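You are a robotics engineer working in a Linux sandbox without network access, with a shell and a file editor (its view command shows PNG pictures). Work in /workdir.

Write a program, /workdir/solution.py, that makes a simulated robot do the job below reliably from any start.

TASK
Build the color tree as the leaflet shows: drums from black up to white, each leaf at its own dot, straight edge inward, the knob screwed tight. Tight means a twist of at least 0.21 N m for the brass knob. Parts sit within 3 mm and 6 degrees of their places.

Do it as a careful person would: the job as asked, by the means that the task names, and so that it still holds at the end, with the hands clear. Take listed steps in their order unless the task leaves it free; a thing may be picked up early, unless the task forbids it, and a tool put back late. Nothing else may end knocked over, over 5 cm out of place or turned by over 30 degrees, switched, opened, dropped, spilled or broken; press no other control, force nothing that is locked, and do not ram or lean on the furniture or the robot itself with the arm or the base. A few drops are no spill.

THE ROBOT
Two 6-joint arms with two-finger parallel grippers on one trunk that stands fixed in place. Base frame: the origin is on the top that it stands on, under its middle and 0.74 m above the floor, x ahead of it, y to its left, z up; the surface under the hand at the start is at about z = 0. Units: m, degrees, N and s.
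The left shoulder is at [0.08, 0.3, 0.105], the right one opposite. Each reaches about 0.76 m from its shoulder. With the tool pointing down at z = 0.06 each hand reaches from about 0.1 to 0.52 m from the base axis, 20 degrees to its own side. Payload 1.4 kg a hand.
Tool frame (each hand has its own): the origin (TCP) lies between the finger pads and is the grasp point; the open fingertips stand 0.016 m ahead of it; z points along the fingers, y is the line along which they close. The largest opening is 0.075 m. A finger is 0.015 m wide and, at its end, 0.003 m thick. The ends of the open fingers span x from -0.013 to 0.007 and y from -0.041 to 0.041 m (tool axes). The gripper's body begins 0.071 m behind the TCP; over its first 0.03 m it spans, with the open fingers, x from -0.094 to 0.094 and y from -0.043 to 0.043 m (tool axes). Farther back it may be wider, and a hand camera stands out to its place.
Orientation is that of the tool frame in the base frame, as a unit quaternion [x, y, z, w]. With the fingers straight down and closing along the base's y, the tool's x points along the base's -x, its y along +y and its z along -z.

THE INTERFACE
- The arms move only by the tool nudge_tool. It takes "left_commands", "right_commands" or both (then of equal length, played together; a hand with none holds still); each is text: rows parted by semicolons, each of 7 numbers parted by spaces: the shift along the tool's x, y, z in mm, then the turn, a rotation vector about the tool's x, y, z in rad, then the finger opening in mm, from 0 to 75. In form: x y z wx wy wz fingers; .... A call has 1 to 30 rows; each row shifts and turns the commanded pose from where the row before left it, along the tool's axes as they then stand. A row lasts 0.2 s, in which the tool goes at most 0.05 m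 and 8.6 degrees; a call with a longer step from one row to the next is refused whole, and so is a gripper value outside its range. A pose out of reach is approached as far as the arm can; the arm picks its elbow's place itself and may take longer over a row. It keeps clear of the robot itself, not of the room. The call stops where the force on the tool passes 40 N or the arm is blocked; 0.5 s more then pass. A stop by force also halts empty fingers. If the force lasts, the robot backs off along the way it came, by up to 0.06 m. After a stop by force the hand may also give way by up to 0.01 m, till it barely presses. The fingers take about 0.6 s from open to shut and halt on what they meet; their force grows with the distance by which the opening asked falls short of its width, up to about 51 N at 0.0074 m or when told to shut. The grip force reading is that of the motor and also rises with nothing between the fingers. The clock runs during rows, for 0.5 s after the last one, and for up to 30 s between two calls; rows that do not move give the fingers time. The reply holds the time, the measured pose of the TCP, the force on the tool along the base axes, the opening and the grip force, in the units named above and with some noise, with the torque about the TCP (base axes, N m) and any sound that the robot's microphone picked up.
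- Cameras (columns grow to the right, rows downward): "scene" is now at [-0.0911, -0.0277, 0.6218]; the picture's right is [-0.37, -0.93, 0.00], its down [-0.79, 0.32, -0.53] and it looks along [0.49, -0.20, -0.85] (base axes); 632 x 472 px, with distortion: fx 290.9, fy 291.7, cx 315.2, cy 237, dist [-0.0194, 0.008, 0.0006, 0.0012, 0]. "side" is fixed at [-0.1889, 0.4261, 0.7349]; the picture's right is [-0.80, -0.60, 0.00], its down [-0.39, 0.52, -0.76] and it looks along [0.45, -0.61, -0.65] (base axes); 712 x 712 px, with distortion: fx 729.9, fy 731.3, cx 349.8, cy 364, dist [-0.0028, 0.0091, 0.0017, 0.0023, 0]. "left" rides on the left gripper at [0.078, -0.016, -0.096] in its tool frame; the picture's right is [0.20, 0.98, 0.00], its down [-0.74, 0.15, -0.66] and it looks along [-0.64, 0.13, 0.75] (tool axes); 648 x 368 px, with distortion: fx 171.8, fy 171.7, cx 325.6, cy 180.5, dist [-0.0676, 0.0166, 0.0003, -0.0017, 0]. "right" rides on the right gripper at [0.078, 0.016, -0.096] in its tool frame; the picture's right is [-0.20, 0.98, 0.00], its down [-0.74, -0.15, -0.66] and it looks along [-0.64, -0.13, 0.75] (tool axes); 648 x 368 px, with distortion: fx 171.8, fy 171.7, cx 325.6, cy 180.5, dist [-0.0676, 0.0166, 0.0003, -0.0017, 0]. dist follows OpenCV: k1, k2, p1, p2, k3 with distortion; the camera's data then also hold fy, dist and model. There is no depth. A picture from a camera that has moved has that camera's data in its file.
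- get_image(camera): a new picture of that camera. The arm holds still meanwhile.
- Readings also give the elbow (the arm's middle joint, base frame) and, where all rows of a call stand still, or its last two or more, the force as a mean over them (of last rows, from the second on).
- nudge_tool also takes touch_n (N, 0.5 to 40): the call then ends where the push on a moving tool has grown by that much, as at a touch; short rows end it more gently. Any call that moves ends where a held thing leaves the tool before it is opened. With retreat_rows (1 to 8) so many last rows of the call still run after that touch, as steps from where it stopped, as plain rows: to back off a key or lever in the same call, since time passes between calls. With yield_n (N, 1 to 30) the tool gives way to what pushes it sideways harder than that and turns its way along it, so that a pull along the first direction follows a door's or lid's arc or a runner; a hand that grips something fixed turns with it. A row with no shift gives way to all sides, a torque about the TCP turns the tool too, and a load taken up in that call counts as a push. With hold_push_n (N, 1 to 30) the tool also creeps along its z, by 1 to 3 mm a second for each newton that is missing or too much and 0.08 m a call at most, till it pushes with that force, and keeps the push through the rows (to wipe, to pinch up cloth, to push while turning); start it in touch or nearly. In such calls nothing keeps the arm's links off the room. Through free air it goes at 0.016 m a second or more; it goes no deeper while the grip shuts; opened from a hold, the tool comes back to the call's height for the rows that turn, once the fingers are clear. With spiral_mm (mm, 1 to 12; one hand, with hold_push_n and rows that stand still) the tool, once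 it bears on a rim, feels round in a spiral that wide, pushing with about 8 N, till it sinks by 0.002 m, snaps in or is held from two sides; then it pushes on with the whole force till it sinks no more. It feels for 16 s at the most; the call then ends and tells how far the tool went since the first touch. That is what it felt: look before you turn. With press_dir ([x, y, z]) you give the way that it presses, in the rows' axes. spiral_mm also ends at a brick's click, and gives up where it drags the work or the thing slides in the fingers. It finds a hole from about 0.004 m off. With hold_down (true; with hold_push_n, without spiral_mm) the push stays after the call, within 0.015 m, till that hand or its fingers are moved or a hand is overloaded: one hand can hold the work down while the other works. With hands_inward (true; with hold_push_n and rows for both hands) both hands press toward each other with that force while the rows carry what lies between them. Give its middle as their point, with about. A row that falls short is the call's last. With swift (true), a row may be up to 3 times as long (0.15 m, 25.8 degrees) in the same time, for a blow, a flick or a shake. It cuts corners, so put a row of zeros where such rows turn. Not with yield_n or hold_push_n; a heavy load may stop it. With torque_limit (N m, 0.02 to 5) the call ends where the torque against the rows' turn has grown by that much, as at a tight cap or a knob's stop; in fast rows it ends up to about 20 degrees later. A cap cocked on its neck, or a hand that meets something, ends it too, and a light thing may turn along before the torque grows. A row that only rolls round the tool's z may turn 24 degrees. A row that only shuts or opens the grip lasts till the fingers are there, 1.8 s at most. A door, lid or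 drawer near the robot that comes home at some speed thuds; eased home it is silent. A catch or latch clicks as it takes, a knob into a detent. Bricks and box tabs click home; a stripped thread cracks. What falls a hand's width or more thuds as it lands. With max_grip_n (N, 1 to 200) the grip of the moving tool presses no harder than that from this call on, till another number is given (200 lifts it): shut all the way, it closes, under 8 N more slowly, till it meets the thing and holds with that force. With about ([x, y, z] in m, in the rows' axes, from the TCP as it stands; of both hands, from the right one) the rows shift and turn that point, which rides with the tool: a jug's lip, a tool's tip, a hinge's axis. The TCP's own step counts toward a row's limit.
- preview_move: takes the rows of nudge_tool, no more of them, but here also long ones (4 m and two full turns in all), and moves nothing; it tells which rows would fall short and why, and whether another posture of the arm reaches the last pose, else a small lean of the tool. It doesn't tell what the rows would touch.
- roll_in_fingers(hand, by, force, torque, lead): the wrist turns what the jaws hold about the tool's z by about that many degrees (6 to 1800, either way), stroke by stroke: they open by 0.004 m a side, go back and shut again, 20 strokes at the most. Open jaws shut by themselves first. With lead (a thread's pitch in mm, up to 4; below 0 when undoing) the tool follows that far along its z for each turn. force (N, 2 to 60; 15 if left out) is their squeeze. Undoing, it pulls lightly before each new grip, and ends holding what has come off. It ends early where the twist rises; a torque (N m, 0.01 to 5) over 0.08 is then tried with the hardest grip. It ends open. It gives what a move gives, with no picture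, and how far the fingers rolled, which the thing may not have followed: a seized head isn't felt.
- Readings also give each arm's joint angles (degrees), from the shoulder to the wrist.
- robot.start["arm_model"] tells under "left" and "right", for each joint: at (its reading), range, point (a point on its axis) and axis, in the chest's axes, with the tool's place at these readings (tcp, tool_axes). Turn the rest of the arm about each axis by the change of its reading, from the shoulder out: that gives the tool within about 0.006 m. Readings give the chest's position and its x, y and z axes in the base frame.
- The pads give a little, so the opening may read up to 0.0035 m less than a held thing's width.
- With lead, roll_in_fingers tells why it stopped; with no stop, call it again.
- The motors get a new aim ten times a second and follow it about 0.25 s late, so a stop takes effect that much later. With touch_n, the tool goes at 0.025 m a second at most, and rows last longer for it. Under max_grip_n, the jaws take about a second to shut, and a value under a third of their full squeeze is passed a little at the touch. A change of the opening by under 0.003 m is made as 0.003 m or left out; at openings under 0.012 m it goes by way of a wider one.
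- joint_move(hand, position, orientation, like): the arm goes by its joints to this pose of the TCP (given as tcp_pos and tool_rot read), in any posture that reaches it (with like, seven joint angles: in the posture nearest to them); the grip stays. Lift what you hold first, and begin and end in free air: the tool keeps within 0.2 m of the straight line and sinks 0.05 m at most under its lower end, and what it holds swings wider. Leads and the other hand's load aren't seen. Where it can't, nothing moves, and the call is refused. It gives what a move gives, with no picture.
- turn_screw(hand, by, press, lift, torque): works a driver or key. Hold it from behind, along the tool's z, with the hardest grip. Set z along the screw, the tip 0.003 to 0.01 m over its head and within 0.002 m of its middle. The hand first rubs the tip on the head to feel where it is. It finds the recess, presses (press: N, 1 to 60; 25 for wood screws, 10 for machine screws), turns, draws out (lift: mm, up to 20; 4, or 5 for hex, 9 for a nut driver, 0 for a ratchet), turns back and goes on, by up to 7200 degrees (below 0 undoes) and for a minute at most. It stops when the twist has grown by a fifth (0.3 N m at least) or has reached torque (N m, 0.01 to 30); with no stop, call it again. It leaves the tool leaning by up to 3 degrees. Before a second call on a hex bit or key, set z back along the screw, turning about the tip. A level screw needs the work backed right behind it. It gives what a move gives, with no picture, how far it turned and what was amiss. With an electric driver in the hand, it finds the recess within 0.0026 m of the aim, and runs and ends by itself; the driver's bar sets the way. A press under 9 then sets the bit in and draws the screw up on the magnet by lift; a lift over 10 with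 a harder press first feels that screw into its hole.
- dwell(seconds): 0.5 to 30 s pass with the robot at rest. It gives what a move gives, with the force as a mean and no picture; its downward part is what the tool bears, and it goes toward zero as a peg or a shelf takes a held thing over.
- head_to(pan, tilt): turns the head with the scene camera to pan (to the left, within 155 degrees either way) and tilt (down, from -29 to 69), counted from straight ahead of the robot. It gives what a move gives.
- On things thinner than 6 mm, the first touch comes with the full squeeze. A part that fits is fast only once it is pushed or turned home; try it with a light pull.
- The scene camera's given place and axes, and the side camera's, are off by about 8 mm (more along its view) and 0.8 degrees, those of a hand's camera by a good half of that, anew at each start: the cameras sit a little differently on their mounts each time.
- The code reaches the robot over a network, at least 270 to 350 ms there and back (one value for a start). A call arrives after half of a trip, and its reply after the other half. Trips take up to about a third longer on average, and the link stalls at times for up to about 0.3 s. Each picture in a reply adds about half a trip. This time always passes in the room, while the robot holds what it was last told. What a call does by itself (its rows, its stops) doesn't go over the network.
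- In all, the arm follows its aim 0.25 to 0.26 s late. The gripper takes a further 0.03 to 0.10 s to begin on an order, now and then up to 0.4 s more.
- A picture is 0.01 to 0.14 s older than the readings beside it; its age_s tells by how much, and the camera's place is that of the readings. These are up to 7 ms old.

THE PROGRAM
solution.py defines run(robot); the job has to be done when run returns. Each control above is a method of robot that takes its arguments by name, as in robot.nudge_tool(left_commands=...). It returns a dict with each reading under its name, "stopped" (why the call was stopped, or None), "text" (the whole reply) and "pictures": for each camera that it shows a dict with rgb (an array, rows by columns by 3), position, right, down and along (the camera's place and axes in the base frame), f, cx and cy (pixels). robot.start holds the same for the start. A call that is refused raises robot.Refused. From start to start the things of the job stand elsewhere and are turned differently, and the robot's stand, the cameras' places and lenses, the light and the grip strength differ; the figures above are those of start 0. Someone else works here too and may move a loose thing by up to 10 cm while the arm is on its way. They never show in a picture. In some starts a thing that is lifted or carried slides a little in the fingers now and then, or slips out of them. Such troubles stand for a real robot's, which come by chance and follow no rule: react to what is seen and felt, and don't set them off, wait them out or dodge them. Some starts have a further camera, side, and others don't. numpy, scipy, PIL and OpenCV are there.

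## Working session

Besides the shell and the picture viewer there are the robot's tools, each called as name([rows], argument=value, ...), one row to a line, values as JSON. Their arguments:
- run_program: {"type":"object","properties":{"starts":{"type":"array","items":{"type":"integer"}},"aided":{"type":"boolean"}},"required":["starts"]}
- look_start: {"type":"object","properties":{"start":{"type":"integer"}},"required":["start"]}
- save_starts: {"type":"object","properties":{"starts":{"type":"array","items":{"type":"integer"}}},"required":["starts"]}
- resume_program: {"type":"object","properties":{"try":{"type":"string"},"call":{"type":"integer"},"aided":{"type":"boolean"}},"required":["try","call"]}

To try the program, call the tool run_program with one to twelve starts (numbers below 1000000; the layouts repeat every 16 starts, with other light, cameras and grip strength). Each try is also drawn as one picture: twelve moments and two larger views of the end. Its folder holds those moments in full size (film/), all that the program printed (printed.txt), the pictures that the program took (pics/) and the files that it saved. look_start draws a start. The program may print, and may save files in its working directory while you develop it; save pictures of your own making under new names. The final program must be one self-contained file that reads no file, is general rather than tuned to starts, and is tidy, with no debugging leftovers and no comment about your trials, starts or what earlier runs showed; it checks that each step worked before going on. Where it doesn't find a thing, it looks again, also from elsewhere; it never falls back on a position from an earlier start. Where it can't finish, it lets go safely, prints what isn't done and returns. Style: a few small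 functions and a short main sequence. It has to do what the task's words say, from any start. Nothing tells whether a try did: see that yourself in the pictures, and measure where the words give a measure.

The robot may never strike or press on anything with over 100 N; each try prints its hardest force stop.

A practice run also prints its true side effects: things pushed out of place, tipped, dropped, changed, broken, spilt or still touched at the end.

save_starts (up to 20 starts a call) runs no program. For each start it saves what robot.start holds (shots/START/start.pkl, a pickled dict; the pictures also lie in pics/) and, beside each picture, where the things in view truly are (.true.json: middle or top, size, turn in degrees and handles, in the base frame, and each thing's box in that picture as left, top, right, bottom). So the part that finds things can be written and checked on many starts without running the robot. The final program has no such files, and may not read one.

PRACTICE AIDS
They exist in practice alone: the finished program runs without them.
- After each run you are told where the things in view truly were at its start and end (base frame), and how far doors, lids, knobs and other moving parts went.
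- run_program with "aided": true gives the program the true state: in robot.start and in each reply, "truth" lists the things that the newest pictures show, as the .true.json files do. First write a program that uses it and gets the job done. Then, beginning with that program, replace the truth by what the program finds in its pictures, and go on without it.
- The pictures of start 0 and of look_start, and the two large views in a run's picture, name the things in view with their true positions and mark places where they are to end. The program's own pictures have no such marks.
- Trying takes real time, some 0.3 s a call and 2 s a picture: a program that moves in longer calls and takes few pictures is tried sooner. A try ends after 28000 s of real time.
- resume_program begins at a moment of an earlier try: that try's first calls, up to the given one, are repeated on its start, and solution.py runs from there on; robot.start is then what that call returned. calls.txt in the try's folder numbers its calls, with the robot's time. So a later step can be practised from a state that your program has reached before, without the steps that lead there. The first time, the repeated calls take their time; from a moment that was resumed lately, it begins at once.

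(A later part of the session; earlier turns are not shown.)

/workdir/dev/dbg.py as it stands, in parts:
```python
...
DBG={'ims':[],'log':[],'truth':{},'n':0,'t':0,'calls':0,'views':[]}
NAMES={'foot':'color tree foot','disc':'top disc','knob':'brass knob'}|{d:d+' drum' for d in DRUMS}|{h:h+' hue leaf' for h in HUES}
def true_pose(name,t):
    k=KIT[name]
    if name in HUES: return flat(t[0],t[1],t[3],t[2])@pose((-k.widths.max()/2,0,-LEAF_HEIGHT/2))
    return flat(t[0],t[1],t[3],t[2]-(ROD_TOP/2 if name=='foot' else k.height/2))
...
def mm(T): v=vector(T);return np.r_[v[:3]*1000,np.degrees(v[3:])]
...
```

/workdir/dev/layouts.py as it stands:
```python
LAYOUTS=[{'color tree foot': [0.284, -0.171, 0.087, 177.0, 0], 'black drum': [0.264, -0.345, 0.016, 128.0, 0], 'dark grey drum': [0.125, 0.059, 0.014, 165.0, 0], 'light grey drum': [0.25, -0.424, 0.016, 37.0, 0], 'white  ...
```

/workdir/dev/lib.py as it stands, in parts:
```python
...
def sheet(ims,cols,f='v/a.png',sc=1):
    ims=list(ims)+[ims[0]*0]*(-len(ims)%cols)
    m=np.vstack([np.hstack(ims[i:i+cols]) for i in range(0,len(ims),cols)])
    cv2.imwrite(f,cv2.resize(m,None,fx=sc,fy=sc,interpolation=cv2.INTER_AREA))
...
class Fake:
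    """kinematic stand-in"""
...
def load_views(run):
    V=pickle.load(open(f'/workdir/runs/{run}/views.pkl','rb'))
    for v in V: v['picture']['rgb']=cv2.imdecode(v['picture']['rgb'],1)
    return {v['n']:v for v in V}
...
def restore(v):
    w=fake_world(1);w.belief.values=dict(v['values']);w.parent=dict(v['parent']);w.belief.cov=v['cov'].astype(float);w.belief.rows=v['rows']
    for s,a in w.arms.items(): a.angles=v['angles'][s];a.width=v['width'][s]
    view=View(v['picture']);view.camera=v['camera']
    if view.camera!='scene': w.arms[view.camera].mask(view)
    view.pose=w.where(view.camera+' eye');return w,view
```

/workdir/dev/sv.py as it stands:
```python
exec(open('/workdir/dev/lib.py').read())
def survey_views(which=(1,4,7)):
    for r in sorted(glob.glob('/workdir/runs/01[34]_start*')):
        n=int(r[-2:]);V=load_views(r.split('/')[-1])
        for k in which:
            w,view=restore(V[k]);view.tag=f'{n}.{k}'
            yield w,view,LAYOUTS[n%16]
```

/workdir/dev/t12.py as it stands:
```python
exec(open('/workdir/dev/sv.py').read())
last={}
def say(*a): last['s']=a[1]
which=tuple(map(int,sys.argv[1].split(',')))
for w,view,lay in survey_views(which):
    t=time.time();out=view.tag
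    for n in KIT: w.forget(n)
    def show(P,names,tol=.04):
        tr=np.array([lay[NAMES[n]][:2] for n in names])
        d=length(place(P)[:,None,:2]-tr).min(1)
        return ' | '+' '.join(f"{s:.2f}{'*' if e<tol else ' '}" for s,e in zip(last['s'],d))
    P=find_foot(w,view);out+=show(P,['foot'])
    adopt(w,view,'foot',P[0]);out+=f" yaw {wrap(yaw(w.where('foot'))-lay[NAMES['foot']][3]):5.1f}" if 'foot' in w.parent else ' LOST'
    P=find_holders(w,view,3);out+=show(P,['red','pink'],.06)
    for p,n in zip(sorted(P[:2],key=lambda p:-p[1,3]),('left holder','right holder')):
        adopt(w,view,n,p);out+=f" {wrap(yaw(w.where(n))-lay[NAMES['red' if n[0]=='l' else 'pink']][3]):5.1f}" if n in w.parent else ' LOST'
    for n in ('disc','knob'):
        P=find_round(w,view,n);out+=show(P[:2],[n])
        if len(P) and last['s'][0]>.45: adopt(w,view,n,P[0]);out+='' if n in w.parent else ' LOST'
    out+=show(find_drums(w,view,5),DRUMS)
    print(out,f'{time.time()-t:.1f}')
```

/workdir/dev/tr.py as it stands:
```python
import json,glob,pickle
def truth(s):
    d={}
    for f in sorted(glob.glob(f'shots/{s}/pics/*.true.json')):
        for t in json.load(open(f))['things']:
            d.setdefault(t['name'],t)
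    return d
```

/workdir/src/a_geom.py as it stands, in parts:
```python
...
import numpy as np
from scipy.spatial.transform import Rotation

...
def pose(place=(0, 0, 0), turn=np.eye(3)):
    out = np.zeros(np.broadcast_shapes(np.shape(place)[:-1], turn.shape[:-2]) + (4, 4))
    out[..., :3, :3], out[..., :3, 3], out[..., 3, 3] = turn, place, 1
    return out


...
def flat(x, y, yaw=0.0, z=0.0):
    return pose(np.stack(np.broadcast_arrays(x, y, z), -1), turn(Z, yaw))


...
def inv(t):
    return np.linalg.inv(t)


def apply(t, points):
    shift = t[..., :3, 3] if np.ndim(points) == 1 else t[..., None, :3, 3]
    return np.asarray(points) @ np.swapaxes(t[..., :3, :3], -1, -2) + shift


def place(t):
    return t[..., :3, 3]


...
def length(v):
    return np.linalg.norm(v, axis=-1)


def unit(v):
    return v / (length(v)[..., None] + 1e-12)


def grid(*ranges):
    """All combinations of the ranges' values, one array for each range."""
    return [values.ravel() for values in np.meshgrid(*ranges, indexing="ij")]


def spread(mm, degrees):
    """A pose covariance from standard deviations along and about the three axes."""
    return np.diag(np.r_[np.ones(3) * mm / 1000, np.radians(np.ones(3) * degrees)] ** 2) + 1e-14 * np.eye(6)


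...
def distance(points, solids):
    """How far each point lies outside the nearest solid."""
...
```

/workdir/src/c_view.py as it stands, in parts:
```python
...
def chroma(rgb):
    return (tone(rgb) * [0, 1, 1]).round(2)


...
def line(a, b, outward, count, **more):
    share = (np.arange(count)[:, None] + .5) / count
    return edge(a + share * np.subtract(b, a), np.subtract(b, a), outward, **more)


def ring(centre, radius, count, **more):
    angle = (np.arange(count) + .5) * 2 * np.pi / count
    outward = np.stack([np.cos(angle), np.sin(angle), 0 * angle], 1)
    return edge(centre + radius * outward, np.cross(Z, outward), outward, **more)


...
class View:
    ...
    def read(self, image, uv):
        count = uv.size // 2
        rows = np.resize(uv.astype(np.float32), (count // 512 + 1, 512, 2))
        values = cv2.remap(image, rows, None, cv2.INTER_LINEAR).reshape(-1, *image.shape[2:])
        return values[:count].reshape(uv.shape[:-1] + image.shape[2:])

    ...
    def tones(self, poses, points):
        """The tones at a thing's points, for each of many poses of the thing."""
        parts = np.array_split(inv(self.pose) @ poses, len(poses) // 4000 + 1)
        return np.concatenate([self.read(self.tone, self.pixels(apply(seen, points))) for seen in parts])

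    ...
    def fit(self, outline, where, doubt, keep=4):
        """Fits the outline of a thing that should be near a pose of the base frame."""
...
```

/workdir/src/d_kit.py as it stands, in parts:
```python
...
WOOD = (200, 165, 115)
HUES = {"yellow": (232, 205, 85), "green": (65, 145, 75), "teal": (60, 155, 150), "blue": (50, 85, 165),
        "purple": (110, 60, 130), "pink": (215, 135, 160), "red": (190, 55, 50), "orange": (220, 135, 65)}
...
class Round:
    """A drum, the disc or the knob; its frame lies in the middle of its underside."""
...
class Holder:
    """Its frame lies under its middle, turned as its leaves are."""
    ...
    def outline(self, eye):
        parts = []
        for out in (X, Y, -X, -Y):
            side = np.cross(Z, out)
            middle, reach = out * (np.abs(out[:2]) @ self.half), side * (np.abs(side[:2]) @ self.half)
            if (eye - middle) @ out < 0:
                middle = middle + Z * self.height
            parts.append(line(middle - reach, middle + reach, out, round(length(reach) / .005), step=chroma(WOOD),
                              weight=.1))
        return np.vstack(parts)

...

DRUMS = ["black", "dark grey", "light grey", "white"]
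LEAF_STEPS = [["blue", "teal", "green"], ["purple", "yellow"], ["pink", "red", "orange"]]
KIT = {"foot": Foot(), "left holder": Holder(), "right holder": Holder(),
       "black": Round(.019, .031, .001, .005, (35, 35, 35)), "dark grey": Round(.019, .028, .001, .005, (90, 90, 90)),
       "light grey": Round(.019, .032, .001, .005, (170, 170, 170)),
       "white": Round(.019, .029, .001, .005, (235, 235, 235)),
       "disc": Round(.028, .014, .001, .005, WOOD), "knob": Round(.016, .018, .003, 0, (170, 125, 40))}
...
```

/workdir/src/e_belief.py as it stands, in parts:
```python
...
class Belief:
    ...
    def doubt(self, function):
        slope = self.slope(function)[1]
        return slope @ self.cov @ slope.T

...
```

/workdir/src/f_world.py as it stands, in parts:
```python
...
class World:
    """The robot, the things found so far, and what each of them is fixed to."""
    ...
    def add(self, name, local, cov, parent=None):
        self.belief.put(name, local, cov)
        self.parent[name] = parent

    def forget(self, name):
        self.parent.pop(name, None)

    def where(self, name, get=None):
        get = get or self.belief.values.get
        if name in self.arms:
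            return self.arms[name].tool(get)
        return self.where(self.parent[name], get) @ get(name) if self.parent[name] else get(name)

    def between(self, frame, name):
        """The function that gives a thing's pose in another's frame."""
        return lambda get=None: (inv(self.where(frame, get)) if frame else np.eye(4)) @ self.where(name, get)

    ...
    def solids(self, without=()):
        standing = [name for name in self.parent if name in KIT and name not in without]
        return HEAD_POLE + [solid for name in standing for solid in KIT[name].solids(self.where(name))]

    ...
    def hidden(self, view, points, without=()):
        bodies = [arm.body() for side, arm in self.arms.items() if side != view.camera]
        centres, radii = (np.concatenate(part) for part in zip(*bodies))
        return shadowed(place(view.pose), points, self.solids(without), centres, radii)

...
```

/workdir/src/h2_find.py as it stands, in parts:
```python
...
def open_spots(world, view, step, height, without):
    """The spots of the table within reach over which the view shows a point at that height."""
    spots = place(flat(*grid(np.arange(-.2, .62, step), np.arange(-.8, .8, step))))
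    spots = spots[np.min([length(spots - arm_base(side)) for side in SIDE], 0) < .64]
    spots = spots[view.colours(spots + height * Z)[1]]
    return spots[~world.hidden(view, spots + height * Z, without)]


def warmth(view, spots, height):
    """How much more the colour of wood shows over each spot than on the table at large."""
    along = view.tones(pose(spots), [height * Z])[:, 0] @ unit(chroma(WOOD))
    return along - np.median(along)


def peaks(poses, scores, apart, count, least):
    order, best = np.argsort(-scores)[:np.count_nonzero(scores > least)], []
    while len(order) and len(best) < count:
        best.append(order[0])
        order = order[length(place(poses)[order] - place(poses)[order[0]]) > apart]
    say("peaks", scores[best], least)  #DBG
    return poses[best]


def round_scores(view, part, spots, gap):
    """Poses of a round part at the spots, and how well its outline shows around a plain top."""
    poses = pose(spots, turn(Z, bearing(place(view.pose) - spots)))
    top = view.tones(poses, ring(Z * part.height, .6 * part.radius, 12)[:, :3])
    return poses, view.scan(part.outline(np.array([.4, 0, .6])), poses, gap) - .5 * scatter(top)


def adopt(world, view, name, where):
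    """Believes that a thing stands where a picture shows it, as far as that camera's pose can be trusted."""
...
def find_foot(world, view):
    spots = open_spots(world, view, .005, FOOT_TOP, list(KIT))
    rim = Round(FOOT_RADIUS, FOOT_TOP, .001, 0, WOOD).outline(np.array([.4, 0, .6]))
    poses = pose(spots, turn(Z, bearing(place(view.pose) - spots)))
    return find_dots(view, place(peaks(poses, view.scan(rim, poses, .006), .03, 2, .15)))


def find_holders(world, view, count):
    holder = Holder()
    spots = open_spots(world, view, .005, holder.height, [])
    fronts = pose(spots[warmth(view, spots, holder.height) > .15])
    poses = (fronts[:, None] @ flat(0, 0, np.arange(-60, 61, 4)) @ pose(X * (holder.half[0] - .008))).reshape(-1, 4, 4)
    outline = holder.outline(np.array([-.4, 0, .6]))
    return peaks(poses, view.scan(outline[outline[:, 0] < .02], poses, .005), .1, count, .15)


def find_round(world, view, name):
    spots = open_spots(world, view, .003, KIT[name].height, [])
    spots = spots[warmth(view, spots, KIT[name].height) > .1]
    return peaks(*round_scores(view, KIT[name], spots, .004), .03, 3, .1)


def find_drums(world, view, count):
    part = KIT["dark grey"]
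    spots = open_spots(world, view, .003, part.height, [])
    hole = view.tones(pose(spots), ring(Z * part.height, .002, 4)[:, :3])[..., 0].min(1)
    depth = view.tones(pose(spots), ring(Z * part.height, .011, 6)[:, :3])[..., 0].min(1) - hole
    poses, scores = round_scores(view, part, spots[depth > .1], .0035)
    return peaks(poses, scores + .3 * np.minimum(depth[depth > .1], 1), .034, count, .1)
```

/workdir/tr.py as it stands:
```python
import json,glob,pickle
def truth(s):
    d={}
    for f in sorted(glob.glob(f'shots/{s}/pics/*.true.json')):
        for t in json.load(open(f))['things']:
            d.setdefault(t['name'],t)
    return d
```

View /workdir/v/a.png

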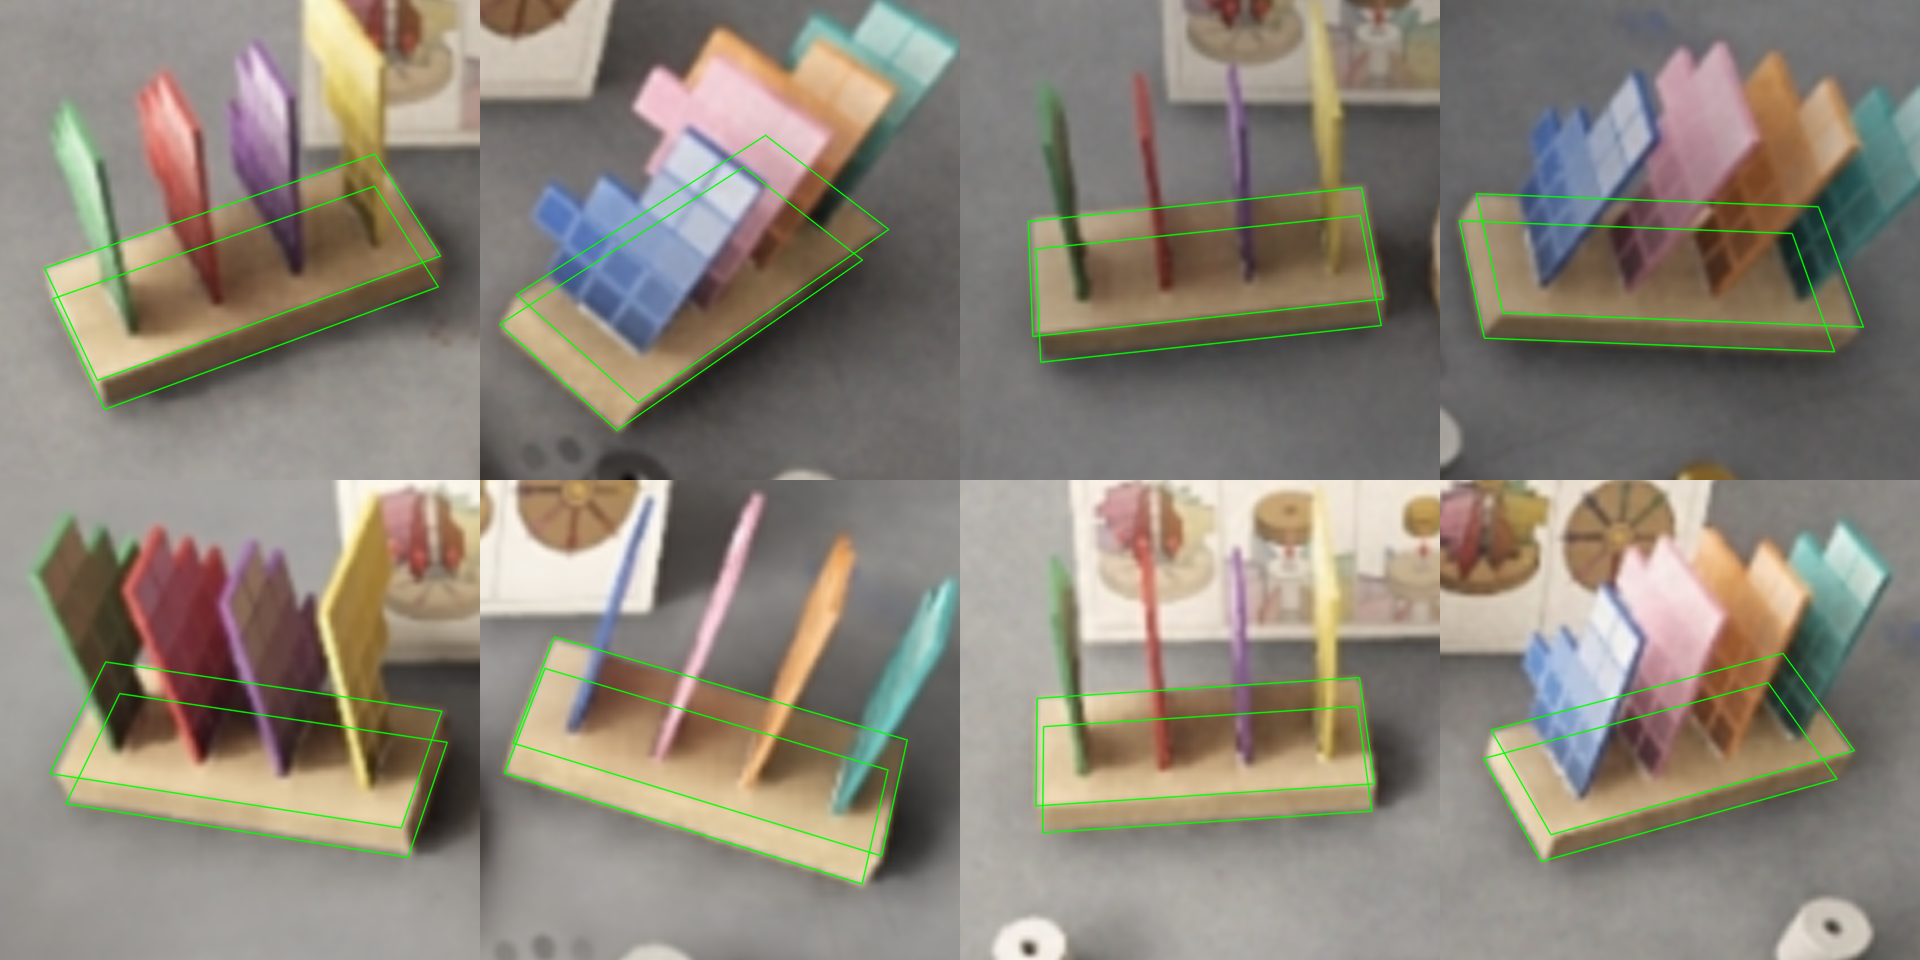

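```bash
cd /workdir && python3 - <<'E'
s=open('src/h2_find.py').read()
s=s.replace('''    return spots[~world.hidden(view, spots + height * Z, without)]
''','''    spots = spots[distance(spots, world.solids(without)) > .012]
    return spots[~world.hidden(view, spots + height * Z, without)]
''')
a=s.index('def warmth');b=s.index('def peaks')
s=s[:a]+'''def tints(view, poses, points):
    """The two colour axes at a thing's points, with the grey table as white."""
    table = view.tones(flat(*grid(np.arange(0, .4, .02), np.arange(-.3, .3, .02))), [np.zeros(3)])[:, 0]
    return (view.tones(poses, points) - np.median(table[table.any(1)], 0)) * [0, 1, 1]


def warmth(view, poses, points):
    """From 0 to 1, how much the points have the colour of wood or brass."""
    tint, wood = tints(view, poses, points), unit(chroma(WOOD))
    return np.clip((tint @ wood - 1.5 * length(np.cross(tint, wood))) / .15, 0, 1)


'''+s[b:]
a=s.index('def find_holders');b=s.index('def find_drums')
s=s[:a]+'''def find_holders(world, view, count):
    holder = Holder()
    fronts = pose(open_spots(world, view, .004, holder.height, []))
    fronts = fronts[warmth(view, fronts, Y * np.c_[[-.005, .005]] + Z * holder.height).min(1) > .5]
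    poses = (fronts[:, None] @ flat(0, 0, np.arange(-60, 61, 4)) @ pose(X * (holder.half[0] - .008))).reshape(-1, 4, 4)
    outline = holder.outline(np.array([-.4, 0, .6]))
    points, outward = outline[outline[:, 0] < .02][::2, :3], outline[outline[:, 0] < .02][::2, 6:9]
    inner, outer = (warmth(view, poses, points + way * outward).mean(1) for way in (-.006, .006))
    gaps = warmth(view, poses, [(-.03, y, holder.height) for y in np.linspace(-.085, .085, 9)]).mean(1)
    return peaks(poses, (inner + gaps) / 2 - outer, .1, count, .15)


def find_round(world, view, name):
    spots = open_spots(world, view, .003, KIT[name].height, [])
    spots = spots[warmth(view, pose(spots), ring(Z * KIT[name].height, .009, 4)[:, :3]).mean(1) > .4]
    return peaks(*round_scores(view, KIT[name], spots, .004), .03, 3, .1)


'''+s[b:]
open('src/h2_find.py','w').write(s)
E
python3 dev/t12.py 1
```

```text
16.1 | 0.71* yaw   0.8 | 0.86* 0.81* 0.59   -0.2 LOST | 0.57* 0.34  | 0.65* 0.40  | 1.02* 1.00* 0.91* 0.89* 0.60  7.0
17.1 | 0.69* yaw   0.1 | 0.90* 0.80* 0.57  LOST   0.7 | 0.53* 0.27  | 0.58* 0.43  | 1.01* 0.98* 0.96* 0.87* 0.54  7.7
18.1 | 0.67* yaw  -0.2 | 0.90* 0.83* 0.51   -0.2 LOST | 0.61* 0.28  | 0.67* 0.43  | 1.03* 1.00* 0.99* 0.85* 0.61  7.7
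19.1 | 0.69* yaw   0.9 | 0.87* 0.84* 0.52    1.0 LOST | 0.56* 0.28  | 0.42  0.40  | 1.06* 0.99* 0.88* 0.81* 0.54  6.3
20.1 | 0.67* yaw   1.0 | 0.92* 0.73* 0.59    0.6   0.1 | 0.60* 0.31  | 0.63* 0.44  | 1.06* 0.97* 0.95* 0.86* 0.59  4.6
21.1 | 0.64* yaw   0.4 | 0.89* 0.80* 0.51    2.5 LOST | 0.53* 0.41  | 0.63* 0.41  | 0.97* 0.92* 0.88* 0.78* 0.57  6.1
22.1 | 0.58* yaw  -1.1 | 0.83* 0.76* 0.52  LOST LOST | 0.53* 0.28  | 0.45  0.42  | 0.96* 0.96* 0.88* 0.83* 0.56  6.3
23.1 | 0.64* yaw   0.8 | 0.91* 0.86* 0.54   -0.0 LOST | 0.57* 0.25  | 0.60* 0.41  | 0.96* 0.81* 0.80* 0.75* 0.56  5.8
24.1 | 0.63* yaw   0.7 | 0.79* 0.74* 0.64  LOST   1.0 | 0.53* 0.28  | 0.62* 0.45  | 0.92* 0.88* 0.86* 0.83* 0.48  7.8
25.1 | 0.62* yaw  -0.2 | 0.83* 0.81* 0.53  LOST LOST | 0.59* 0.26  | 0.64* 0.41  | 1.04* 0.99* 0.95* 0.85* 0.57  8.0
26.1 | 0.74* yaw  -0.5 | 0.89* 0.82* 0.56   -1.2 LOST | 0.62* 0.30  | 0.62* 0.43  | 1.08* 0.97* 0.91* 0.85* 0.60  8.4
27.1 | 0.56* yaw   0.4 | 0.84* 0.83* 0.51   -0.3 LOST | 0.59* 0.31  | 0.61* 0.43  | 0.91* 0.91* 0.87* 0.86* 0.62  5.5
28.1 | 0.71* yaw   0.5 | 0.93* 0.85* 0.53   -1.5 LOST | 0.63* 0.33  | 0.64* 0.41  | 0.95* 0.86* 0.83* 0.82* 0.58  7.8
29.1 | 0.72* yaw   0.2 | 0.92* 0.84* 0.52    0.2 LOST | 0.56* 0.23  | 0.67* 0.35  | 0.94* 0.91* 0.90* 0.84* 0.59  6.2
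30.1 | 0.66* yaw  -0.2 | 0.97* 0.76* 0.63  LOST   0.5 | 0.29  0.26  | 0.57* 0.43  | 0.99* 0.97* 0.96* 0.82* 0.60  6.4
31.1 | 0.72* yaw  -0.2 | 0.87* 0.80* 0.46   -0.3 LOST | 0.62* 0.27  | 0.45  0.44  LOST | 1.08* 1.01* 0.88* 0.60  0.59  5.5
```

```bash
cd /workdir && cat > dev/t14.py <<'E'
exec(open('/workdir/dev/sv.py').read())
def say(*a): pass
for k,(w,view,lay) in enumerate(survey_views((1,))):
    if k>9: break
    for n in KIT: w.forget(n)
    adopt(w,view,'foot',find_foot(w,view)[0]);DBG['ims'].pop()
    P=find_holders(w,view,2)
    for p,n in zip(sorted(P[:2],key=lambda p:-p[1,3]),('left holder','right holder')): adopt(w,view,n,p)
sheet(DBG['ims'],5)
print('\n'.join(l for l in DBG['log'] if 'holder' in l))
E
python3 dev/t14.py
```

```text
[0s c0]   fit 0 s left holder 0.25/54  inn [ 1.76 -1.35  0.06  0.02  0.02 -0.23] 
[0s c0]   fit 0 s right holder 0.06/54 BAD inn [ 0.04  0.05 -0.06  0.   -0.    0.51] 
[0s c0]   fit 0 s left holder 0.19/54 BAD inn [ 1.34 -0.16 -0.05 -0.03  0.03  0.66] 
[0s c0]   fit 0 s right holder 0.37/54  inn [ 1.88 -1.17 -0.38  0.07  0.04 -0.44] 
[0s c0]   fit 0 s left holder 0.43/54  inn [ 2.93  0.61 -0.43 -0.04  0.07 -0.23] 
[0s c0]   fit 0 s right holder 0.18/54 BAD inn [ 4.65 -0.13  0.08 -0.02  0.05  0.97] 
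[0s c0]   fit 0 s left holder 0.25/54  inn [ 4.19  1.63  0.15  0.01  0.07 -0.13] 
[0s c0]   fit 0 s right holder 0.06/54 BAD inn [-0.21  0.03 -0.03  0.01 -0.   -0.25] 
[0s c0]   fit 0 s left holder 0.34/54  inn [ 1.93 -0.39 -0.21 -0.04  0.03  0.65] 
[0s c0]   fit 0 s right holder 0.42/54  inn [ 2.14  0.82 -0.32  0.01  0.09  1.34] 
[0s c0]   fit 0 s left holder 0.27/54  inn [ 1.36  0.15 -0.32 -0.01  0.02 -0.74] 
[0s c0]   fit 0 s right holder 0.11/54 BAD inn [ 0.19 -0.32  0.05 -0.02  0.01  0.45] 
[0s c0]   fit 0 s left holder 0.15/54 BAD inn [ 4.33 -0.01  0.01 -0.01  0.04 -0.2 ] 
[0s c0]   fit 0 s right holder 0.22/54 BAD inn [ 1.33 -0.08 -0.16  0.02  0.01 -0.47] 
[0s c0]   fit 0 s left holder 0.33/54  inn [ 1.94  0.39 -0.17  0.   -0.01 -0.  ] 
[0s c0]   fit 0 s right holder 0.10/54 BAD inn [ 0.57 -0.15  0.01 -0.01  0.01  0.18] 
[0s c0]   fit 0 s left holder 0.21/54 BAD inn [ 3.01  0.13  0.   -0.03  0.03  0.63] 
[0s c0]   fit 0 s right holder 0.42/54  inn [ 3.89  0.22 -0.14  0.06  0.07 -1.19] 
[0s c0]   fit 0 s left holder 0.24/54 BAD inn [ 2.36  0.33  0.07 -0.01  0.05  0.38] 
[0s c0]   fit 0 s right holder 0.15/54 BAD inn [ 1.44 -0.27  0.09 -0.01  0.01 -0.3 ] 
```

View /workdir/v/a.png

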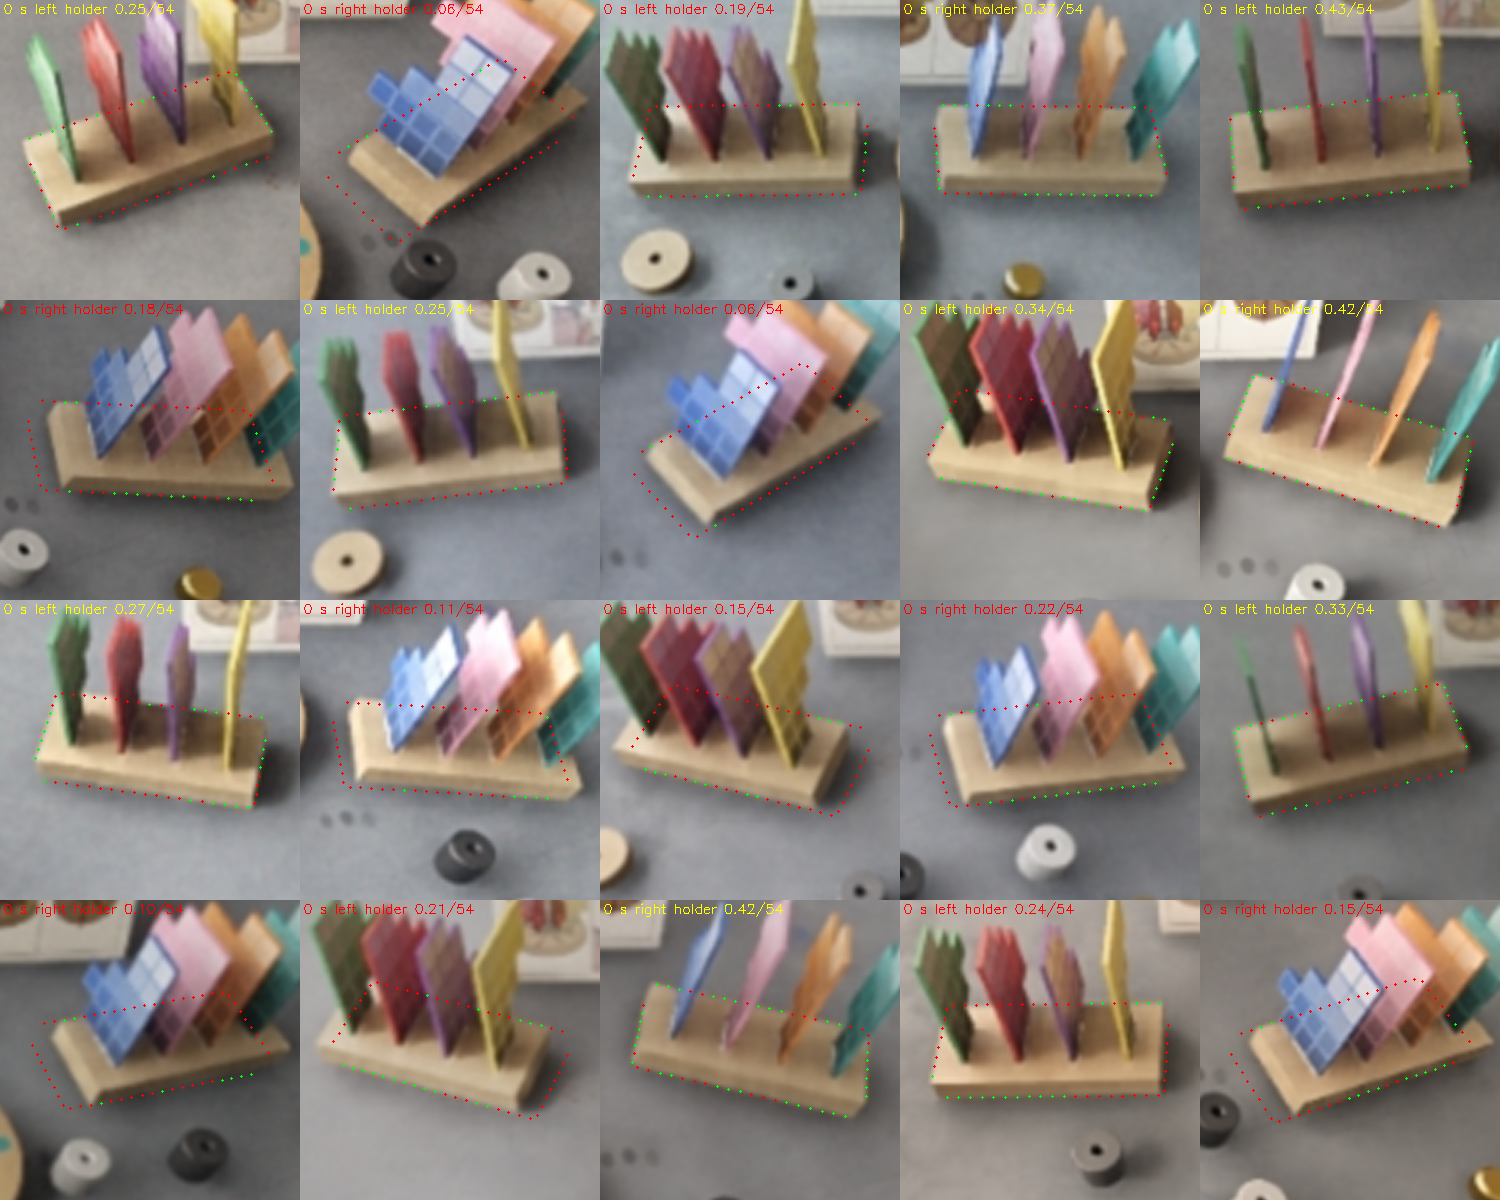

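```bash
cd /workdir && python3 - <<'E'
s=open('src/h2_find.py').read()
a=s.index('def find_holders');b=s.index('def find_round')
s=s[:a]+'''def find_holders(world, view, count):
    (deep, wide), top = Holder.half, Holder.height
    fronts = pose(open_spots(world, view, .004, top, []))
    fronts = fronts[warmth(view, fronts, [(0, -.005, top), (0, .005, top)]).min(1) > .5]
    poses = (fronts[:, None] @ flat(0, 0, np.arange(-60, 61, 3)) @ pose(X * (deep - .008))).reshape(-1, 4, 4)
    poses = poses[warmth(view, poses, [(.009 - deep, y, top) for y in (-.08, -.04, .04, .08)]).mean(1) > .6]
    rim = np.vstack([line((-deep, -wide, 0), (-deep, wide, 0), -X, 8)]
                    + [line((-deep, side * wide, 0), (0, side * wide, 0), side * Y, 4) for side in (1, -1)])
    inner, outer = (np.array([warmth(view, poses, rim[:, :3] + way * rim[:, 6:9] + z * Z) for z in (0, top)])
                    for way in (-.005, .005))
    return peaks(poses, inner.mean((0, 2)) - outer.min(0).mean(1), .1, count, .15)


def name_leaves(world, view):
    """Tells by the colour of its straight edge which leaf stands in which place of the holders."""
    seats = [(holder, seat) for holder in HOLDERS for seat in Holder.seats]
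    poses = np.array([world.where(holder) @ seat for holder, seat in seats])
    seen = np.median(tints(view, poses, line((.001, 0, .03), (.001, 0, .125), X, 20)[:, :3]), 1)
    likeness = unit(seen) @ unit(chroma(list(HUES.values()))).T
    say("hues", likeness[linear_sum_assignment(-likeness)], length(seen))  #DBG
    for hue, index in zip(HUES, linear_sum_assignment(-likeness.T)[1]):
        world.add(hue, seats[index][1], spread([1, .4, .5], [3, 1, .5]), seats[index][0])


'''+s[b:]
open('src/h2_find.py','w').write(s)
s=open('src/a_geom.py').read()
s=s.replace('from scipy.spatial','from scipy.optimize import linear_sum_assignment\nfrom scipy.spatial')
open('src/a_geom.py','w').write(s)
s=open('src/d_kit.py').read()
s=s.replace('''            if (eye - middle) @ out < 0:
                middle = middle + Z * self.height
            parts.append(line(middle - reach, middle + reach, out, round(length(reach) / .005), step=chroma(WOOD),
                              weight=.1))
''','''            for at in [middle + Z * self.height] + [middle] * int((eye - middle) @ out > 0):
                parts.append(line(at - reach, at + reach, out, round(length(reach) / .006), weight=.1))
''')
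s=s.replace('DRUMS = [','HOLDERS = ["left holder", "right holder"]\nDRUMS = [')
open('src/d_kit.py','w').write(s)
E
cat > dev/t14.py <<'E'
exec(open('/workdir/dev/sv.py').read())
last={}
def say(*a): last[a[0]]=a[1:]
for k,(w,view,lay) in enumerate(survey_views(tuple(map(int,sys.argv[1].split(','))))):
    for n in KIT: w.forget(n)
    adopt(w,view,'foot',find_foot(w,view)[0]);DBG['ims'].pop()
    P=find_holders(w,view,3);out=f"{view.tag} {last['peaks'][0]}"
    for p,n in zip(sorted(P[:2],key=lambda p:-p[1,3]),HOLDERS): adopt(w,view,n,p)
    if not set(HOLDERS)<=set(w.parent): print(out,'LOST');continue
    name_leaves(w,view)
    F=true_pose('foot',lay[NAMES['foot']]);F[2,3]=0
    e=np.array([mm(inv(inv(F)@true_pose(h,lay[NAMES[h]]))@w.between('foot',h)()) for h in HUES])
    print(out,'maxerr',np.abs(e[:,[0,1,5]]).max(0),'like',last['hues'][0].min().round(2),last['hues'][1].min().round(2))
sheet(DBG['ims'][:20],5)
E
python3 dev/t14.py 1,4,7
```

```text
16.1 [0.91 0.86 0.54] maxerr [2.33 2.51 1.01] like 0.73 0.14
16.4 [0.92 0.9  0.53] maxerr [1.88 1.17 1.12] like 0.78 0.14
16.7 [0.91 0.76 0.59] LOST
17.1 [0.9  0.8  0.53] maxerr [4.84 6.92 1.06] like 0.81 0.18
17.4 [0.86 0.81 0.49] maxerr [6.42 5.62 1.32] like 0.85 0.18
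17.7 [0.94 0.81 0.59] maxerr [3.72 5.3  0.75] like 0.85 0.15
18.1 [0.94 0.8  0.56] maxerr [3.29 2.46 1.14] like 0.76 0.24
18.4 [0.89 0.76 0.53] maxerr [4.72 1.62 1.12] like 0.84 0.24
18.7 [0.79 0.7  0.55] maxerr [2.87 2.26 0.73] like 0.71 0.01
19.1 [0.89 0.83 0.48] maxerr [248.81 594.5   23.66] like 0.64 0.05
19.4 [0.86 0.83 0.5 ] maxerr [248.6  596.22  23.68] like 0.83 0.01
19.7 [0.92 0.84 0.47] maxerr [248.39 594.62  23.51] like 0.43 0.09
20.1 [0.86 0.83 0.65] maxerr [3.25 1.44 0.32] like 0.98 0.16
20.4 [0.82 0.8  0.61] LOST
20.7 [0.87 0.83 0.65] maxerr [3.01 1.81 0.1 ] like 0.98 0.13
21.1 [0.88 0.83 0.55] maxerr [1.6  6.53 0.65] like 0.89 0.21
21.4 [0.8  0.79 0.58] maxerr [3.29 4.93 0.49] like 0.92 0.18
21.7 [0.86 0.8  0.58] maxerr [1.02 6.81 0.66] like 0.82 0.2
22.1 [0.91 0.82 0.48] maxerr [3.2  3.73 0.82] like 0.82 0.12
22.4 [0.89 0.82 0.48] maxerr [3.29 3.13 0.8 ] like 0.89 0.12
22.7 [0.84 0.56 0.52] LOST
23.1 [0.84 0.79 0.57] maxerr [2.75 3.96 0.51] like 0.4 0.18
23.4 [0.84 0.82 0.54] maxerr [2.59 4.07 0.11] like 0.46 0.19
23.7 [0.83 0.82 0.62] maxerr [3.4  4.23 0.46] like 0.54 0.16
24.1 [0.82 0.8  0.55] maxerr [4.   4.26 0.57] like 0.89 0.15
24.4 [0.81 0.8  0.52] maxerr [3.63 3.68 0.42] like 0.9 0.16
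24.7 [0.85 0.79 0.64] maxerr [3.43 2.95 0.52] like 0.83 0.12
25.1 [0.86 0.81 0.47] maxerr [223.78 582.01  17.99] like 0.74 0.15
25.4 [0.88 0.84 0.47] maxerr [1.11 1.83 0.85] like 0.86 0.15
25.7 [0.8  0.79 0.48] maxerr [1.78 1.81 0.5 ] like 0.86 0.16
26.1 [0.95 0.93 0.56] maxerr [3.8  2.58 0.45] like 0.88 0.2
26.4 [0.94 0.93 0.51] maxerr [2.77 0.97 0.65] like 0.91 0.22
26.7 [0.95 0.91 0.58] maxerr [3.02 0.7  0.59] like 0.95 0.22
27.1 [0.9  0.87 0.52] maxerr [3.02 3.87 0.61] like 0.91 0.19
27.4 [0.9  0.85 0.48] maxerr [3.51 4.41 0.49] like 0.92 0.15
27.7 [0.93 0.9  0.51] maxerr [ 55.17 519.67  12.49] like 0.9 0.2
28.1 [0.87 0.83 0.56] maxerr [3.45 2.45 0.6 ] like 0.63 0.12
28.4 [0.88 0.74 0.57] maxerr [3.67 2.12 0.99] like 0.74 0.21
28.7 [0.93 0.88 0.56] maxerr [3.16 2.72 0.65] like 0.74 0.2
29.1 [0.89 0.87 0.62] maxerr [2.88 3.6  0.68] like 0.9 0.19
29.4 [0.89 0.86 0.58] maxerr [2.6  4.24 0.62] like 0.89 0.13
29.7 [0.92 0.88 0.63] maxerr [2.31 3.73 0.56] like 0.9 0.24
30.1 [0.92 0.78 0.65] maxerr [1.25 1.78 0.5 ] like 0.9 0.17
30.4 [0.89 0.84 0.54] maxerr [1.57 1.93 0.86] like 0.9 0.19
30.7 [0.94 0.64 0.6 ] maxerr [1.93 2.07 1.18] like 0.85 0.18
31.1 [0.91 0.84 0.54] maxerr [1.29 2.07 0.47] like 0.84 0.26
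31.4 [0.89 0.84 0.49] maxerr [2.02 2.1  0.52] like 0.86 0.25
31.7 [0.85 0.54 0.5 ] LOST
```

```bash
cd /workdir && sed -i 's/^def say(\*a).*/def say(*a): last["s"]=a[1] if a[0]=="peaks" else last["s"]/' dev/t12.py && python3 dev/t12.py 1,4,7 | cut -d'|' -f1,4,5,6
```

```text
16.1 | 0.56* 0.34  | 0.66* 0.40  | 1.00* 1.00* 0.90* 0.89* 0.60  4.0
16.4 | 0.58* 0.33  | 0.46* 0.40  | 1.01* 0.97* 0.90* 0.89* 0.66  3.7
16.7 | 0.55* 0.38  | 0.44  0.41  | 1.00* 0.88* 0.53  0.51  0.49  4.1
17.1 | 0.52* 0.27  | 0.58* 0.43  | 1.01* 0.97* 0.97* 0.86* 0.55  5.8
17.4 | 0.53* 0.21  | 0.55* 0.44  | 0.98* 0.97* 0.94* 0.87* 0.50  4.7
17.7 | 0.25  0.23  | 0.59* 0.41  | 0.99* 0.97* 0.86* 0.46  0.45  4.8
18.1 | 0.61* 0.28  | 0.68* 0.43  | 1.03* 1.00* 0.99* 0.85* 0.62  6.6
18.4 | 0.61* 0.27  | 0.65* 0.43  | 1.01* 0.97* 0.97* 0.86* 0.61  4.7
18.7 | 0.33  0.26  | 0.39  0.39  | 1.04* 1.00* 0.85* 0.59  0.56  6.4
19.1 | 0.56* 0.28  | 0.42  0.40  | 1.06* 1.00* 0.88* 0.81* 0.54  6.0
19.4 | 0.56* 0.28  | 0.44  0.43  | 0.97* 0.93* 0.90* 0.83* 0.56  5.1
19.7 | 0.29  0.29  | 0.43  0.41  | 0.99* 0.97* 0.85* 0.78* 0.55  4.8
20.1 | 0.60* 0.31  | 0.63* 0.44  | 1.06* 0.97* 0.95* 0.86* 0.59  4.5
20.4 | 0.59* 0.36  | 0.59* 0.46  | 1.05* 0.97* 0.95* 0.86* 0.60  3.7
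20.7 | 0.29  0.27  | 0.46  0.43  LOST | 1.05* 0.97* 0.88* 0.87* 0.58  3.4
21.1 | 0.53* 0.42  | 0.64* 0.41  | 0.96* 0.91* 0.88* 0.81* 0.57  5.6
21.4 | 0.55* 0.26  | 0.39  0.33  | 0.86* 0.85* 0.83* 0.82* 0.60  4.4
21.7 | 0.58* 0.40  | 0.43  0.39  | 0.92* 0.88* 0.58  0.50  0.48  5.6
22.1 | 0.53* 0.28  | 0.45  0.41  LOST | 0.97* 0.94* 0.87* 0.83* 0.53  5.0
22.4 | 0.55* 0.31  | 0.43  0.42  | 1.03* 0.98* 0.95* 0.84* 0.47  4.2
22.7 | 0.51* 0.27  | 0.44  0.38  | 0.97* 0.87* 0.75* 0.60  0.52  4.8
23.1 | 0.58* 0.25  | 0.58* 0.41  | 0.95* 0.80* 0.79* 0.73* 0.57  5.8
23.4 | 0.59* 0.28  | 0.53* 0.41  | 0.94* 0.84* 0.77* 0.73* 0.64  3.9
23.7 | 0.56* 0.37  | 0.43  0.42  | 0.92* 0.83* 0.79* 0.58* 0.58  5.6
24.1 | 0.53* 0.29  | 0.64* 0.45  | 0.89* 0.88* 0.87* 0.86* 0.49  5.7
24.4 | 0.55* 0.27  | 0.63* 0.43  | 0.96* 0.88* 0.85* 0.83* 0.46  5.1
24.7 | 0.27  0.21  | 0.41  0.39  | 0.94* 0.86* 0.45  0.40  0.38  5.5
25.1 | 0.58* 0.26  | 0.64* 0.41  | 1.04* 0.99* 0.94* 0.85* 0.58  6.0
25.4 | 0.61* 0.27  | 0.61* 0.43  | 1.04* 0.95* 0.93* 0.86* 0.58  4.8
25.7 | 0.60* 0.26  | 0.43  0.42  | 1.04* 0.81* 0.66* 0.57  0.53  5.5
26.1 | 0.62* 0.29  | 0.62* 0.44  | 1.08* 0.98* 0.92* 0.84* 0.59  6.3
26.4 | 0.62* 0.32  | 0.43  0.42  | 1.06* 0.88* 0.86* 0.64* 0.63  4.3
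26.7 | 0.61* 0.38  | 0.66* 0.43  | 1.08* 0.87* 0.60  0.57  0.51  6.9
27.1 | 0.59* 0.31  | 0.61* 0.43  | 0.92* 0.90* 0.88* 0.86* 0.56  4.3
27.4 | 0.60* 0.31  | 0.55* 0.46  | 0.97* 0.95* 0.89* 0.77* 0.58  4.2
27.7 | 0.30  0.26  | 0.64* 0.41  | 0.93* 0.91* 0.81* 0.54  0.48  3.7
28.1 | 0.63* 0.33  | 0.64* 0.41  | 0.94* 0.85* 0.84* 0.82* 0.59  6.2
28.4 | 0.63* 0.25  | 0.63* 0.42  | 1.06* 0.89* 0.84* 0.67* 0.59  4.6
28.7 | 0.62* 0.38  | 0.42  0.41  | 1.03* 0.84* 0.59  0.55  0.52  6.2
29.1 | 0.57* 0.24  | 0.67* 0.35  | 0.91* 0.89* 0.89* 0.84* 0.59  5.1
29.4 | 0.56* 0.26  | 0.62* 0.37  | 0.95* 0.88* 0.84* 0.81* 0.54  4.0
29.7 | 0.57* 0.20  | 0.39  0.34  | 0.98* 0.98* 0.91* 0.85* 0.51  5.1
30.1 | 0.29  0.26  | 0.56* 0.43  | 0.98* 0.97* 0.96* 0.82* 0.60  6.2
30.4 | 0.30  0.25  | 0.53* 0.44  | 1.00* 0.98* 0.96* 0.87* 0.59  6.4
30.7 | 0.53* 0.30  | 0.42  0.41  | 0.99* 0.98* 0.58  0.51  0.50  4.0
31.1 | 0.62* 0.27  | 0.45  0.44  LOST | 1.08* 1.01* 0.88* 0.61  0.59  4.9
31.4 | 0.62* 0.28  | 0.55* 0.45  | 1.06* 0.98* 0.85* 0.60  0.58  3.6
31.7 | 0.60* 0.35  | 0.44  0.43  | 1.05* 0.86* 0.59  0.59  0.57  4.7
```

```bash
cd /workdir && cat > dev/t15.py <<'E'
exec(open('/workdir/dev/lib.py').read())
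for run in ('008_start1','011_start1'):
    V=load_views(run);log=open(f'runs/{run}/log.txt').read()
    import re
    for m in re.finditer(r'fit (\d+) [lr] (black|dark grey|light grey|white) ',log):
        v=V[int(m[1])];name=m[2]
        if v['parent'][name]: continue
        w,view=restore(v)
        out=[]
        for h in (.028,.029,.031,.032):
            part=Round(.019,h,.001,.005,(99,99,99));T=w.where(name)
            o=part.outline(apply(inv(T),place(view.pose)))
            f=view.fit(o,T,2*(w.belief.doubt(w.between(view.camera+' eye',name))+spread(1,.4)))
            out.append(f'{f.match:.2f}')
        print(run,m[1],name,KIT[name].height,out,length(place(view.pose)-place(T)).round(3))
E
python3 dev/t15.py
```

```text
008_start1 12 black 0.031 ['0.38', '0.47', '0.59', '0.47'] 0.183
008_start1 13 black 0.031 ['0.40', '0.39', '0.54', '0.52'] 0.158
008_start1 14 black 0.031 ['0.41', '0.37', '0.49', '0.46'] 0.148
008_start1 22 dark grey 0.028 ['0.39', '0.33', '0.26', '0.23'] 0.178
008_start1 23 dark grey 0.028 ['0.46', '0.37', '0.33', '0.31'] 0.154
008_start1 24 dark grey 0.028 ['0.49', '0.49', '0.40', '0.37'] 0.145
008_start1 32 light grey 0.032 ['0.33', '0.34', '0.45', '0.48'] 0.193
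008_start1 33 light grey 0.032 ['0.35', '0.36', '0.31', '0.41'] 0.164
008_start1 34 light grey 0.032 ['0.33', '0.30', '0.40', '0.46'] 0.156
008_start1 42 white 0.029 ['0.41', '0.45', '0.33', '0.26'] 0.188
008_start1 43 white 0.029 ['0.38', '0.48', '0.37', '0.33'] 0.16
008_start1 44 white 0.029 ['0.38', '0.49', '0.41', '0.40'] 0.147
011_start1 12 black 0.031 ['0.40', '0.45', '0.57', '0.48'] 0.182
011_start1 13 black 0.031 ['0.36', '0.37', '0.52', '0.52'] 0.158
011_start1 14 black 0.031 ['0.35', '0.37', '0.51', '0.45'] 0.148
011_start1 22 dark grey 0.028 ['0.36', '0.37', '0.28', '0.25'] 0.178
011_start1 23 dark grey 0.028 ['0.45', '0.46', '0.35', '0.38'] 0.154
011_start1 24 dark grey 0.028 ['0.45', '0.52', '0.44', '0.42'] 0.145
011_start1 32 light grey 0.032 ['0.35', '0.40', '0.51', '0.53'] 0.195
011_start1 33 light grey 0.032 ['0.31', '0.32', '0.47', '0.50'] 0.164
011_start1 34 light grey 0.032 ['0.32', '0.33', '0.34', '0.50'] 0.152
011_start1 42 white 0.029 ['0.39', '0.48', '0.36', '0.29'] 0.187
011_start1 43 white 0.029 ['0.39', '0.50', '0.44', '0.42'] 0.159
011_start1 44 white 0.029 ['0.45', '0.54', '0.48', '0.46'] 0.146
```

```bash
cd /workdir && cat > dev/t16.py <<'E'
exec(open('/workdir/dev/lib.py').read())
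def say(*a): pass
for n in [*range(16),*range(32,52)]:
    w=World(Fake(n));view=View(w.robot.start['pictures']['scene']);view.camera='scene';lay=LAYOUTS[n%16]
    spots=np.array([[*lay[NAMES[d]][:2],0] for d in DRUMS])
    P=find_drums(w,view,8);out=[]
    for s in spots:
        d=length(place(P)-s);i=np.flatnonzero(d<.034)
        out.append(np.median(view.tones(P[i[:1]],ring(Z*.03,.011,12)[:,:3])[...,0]) if len(i) and i[0]<5 else np.nan)
    print(n,np.diff(out),end=';')
E
python3 dev/t16.py
```

```text
0 [0.57 0.28 0.16];1 [0.9  0.1  0.16];2 [0.47 0.47 0.1 ];3 [0.8  0.21 0.21];4 [0.52 0.33 0.09];5 [0.52  nan  nan];6 [0.53 0.3  0.19];7 [0.44 0.43 0.14];8 [0.46 0.41 0.16];9 [0.5  0.38 0.19];10 [nan nan nan];11 [0.76 0.13 0.28];12 [0.45  nan  nan];13 [0.49 0.35 0.2 ];14 [ nan  nan 0.16];15 [0.52 0.27 0.16];32 [0.43 0.41 0.14];33 [0.51 0.28 0.2 ];34 [0.62 0.35 0.14];35 [0.72 0.29 0.14];36 [0.59 0.38 0.11];37 [0.56  nan  nan];38 [0.69 0.14 0.13];39 [0.46 0.43 0.16];40 [0.43 0.43 0.17];41 [0.53 0.29 0.17];42 [nan nan nan];43 [0.76 0.13 0.18];44 [0.43  nan  nan];45 [0.33 0.46 0.15];46 [ nan  nan 0.12];47 [0.5  0.36 0.17];48 [0.46 0.42 0.15];49 [0.66 0.31 0.21];50 [0.54 0.44 0.14];51 [0.72 0.29 0.18];
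```

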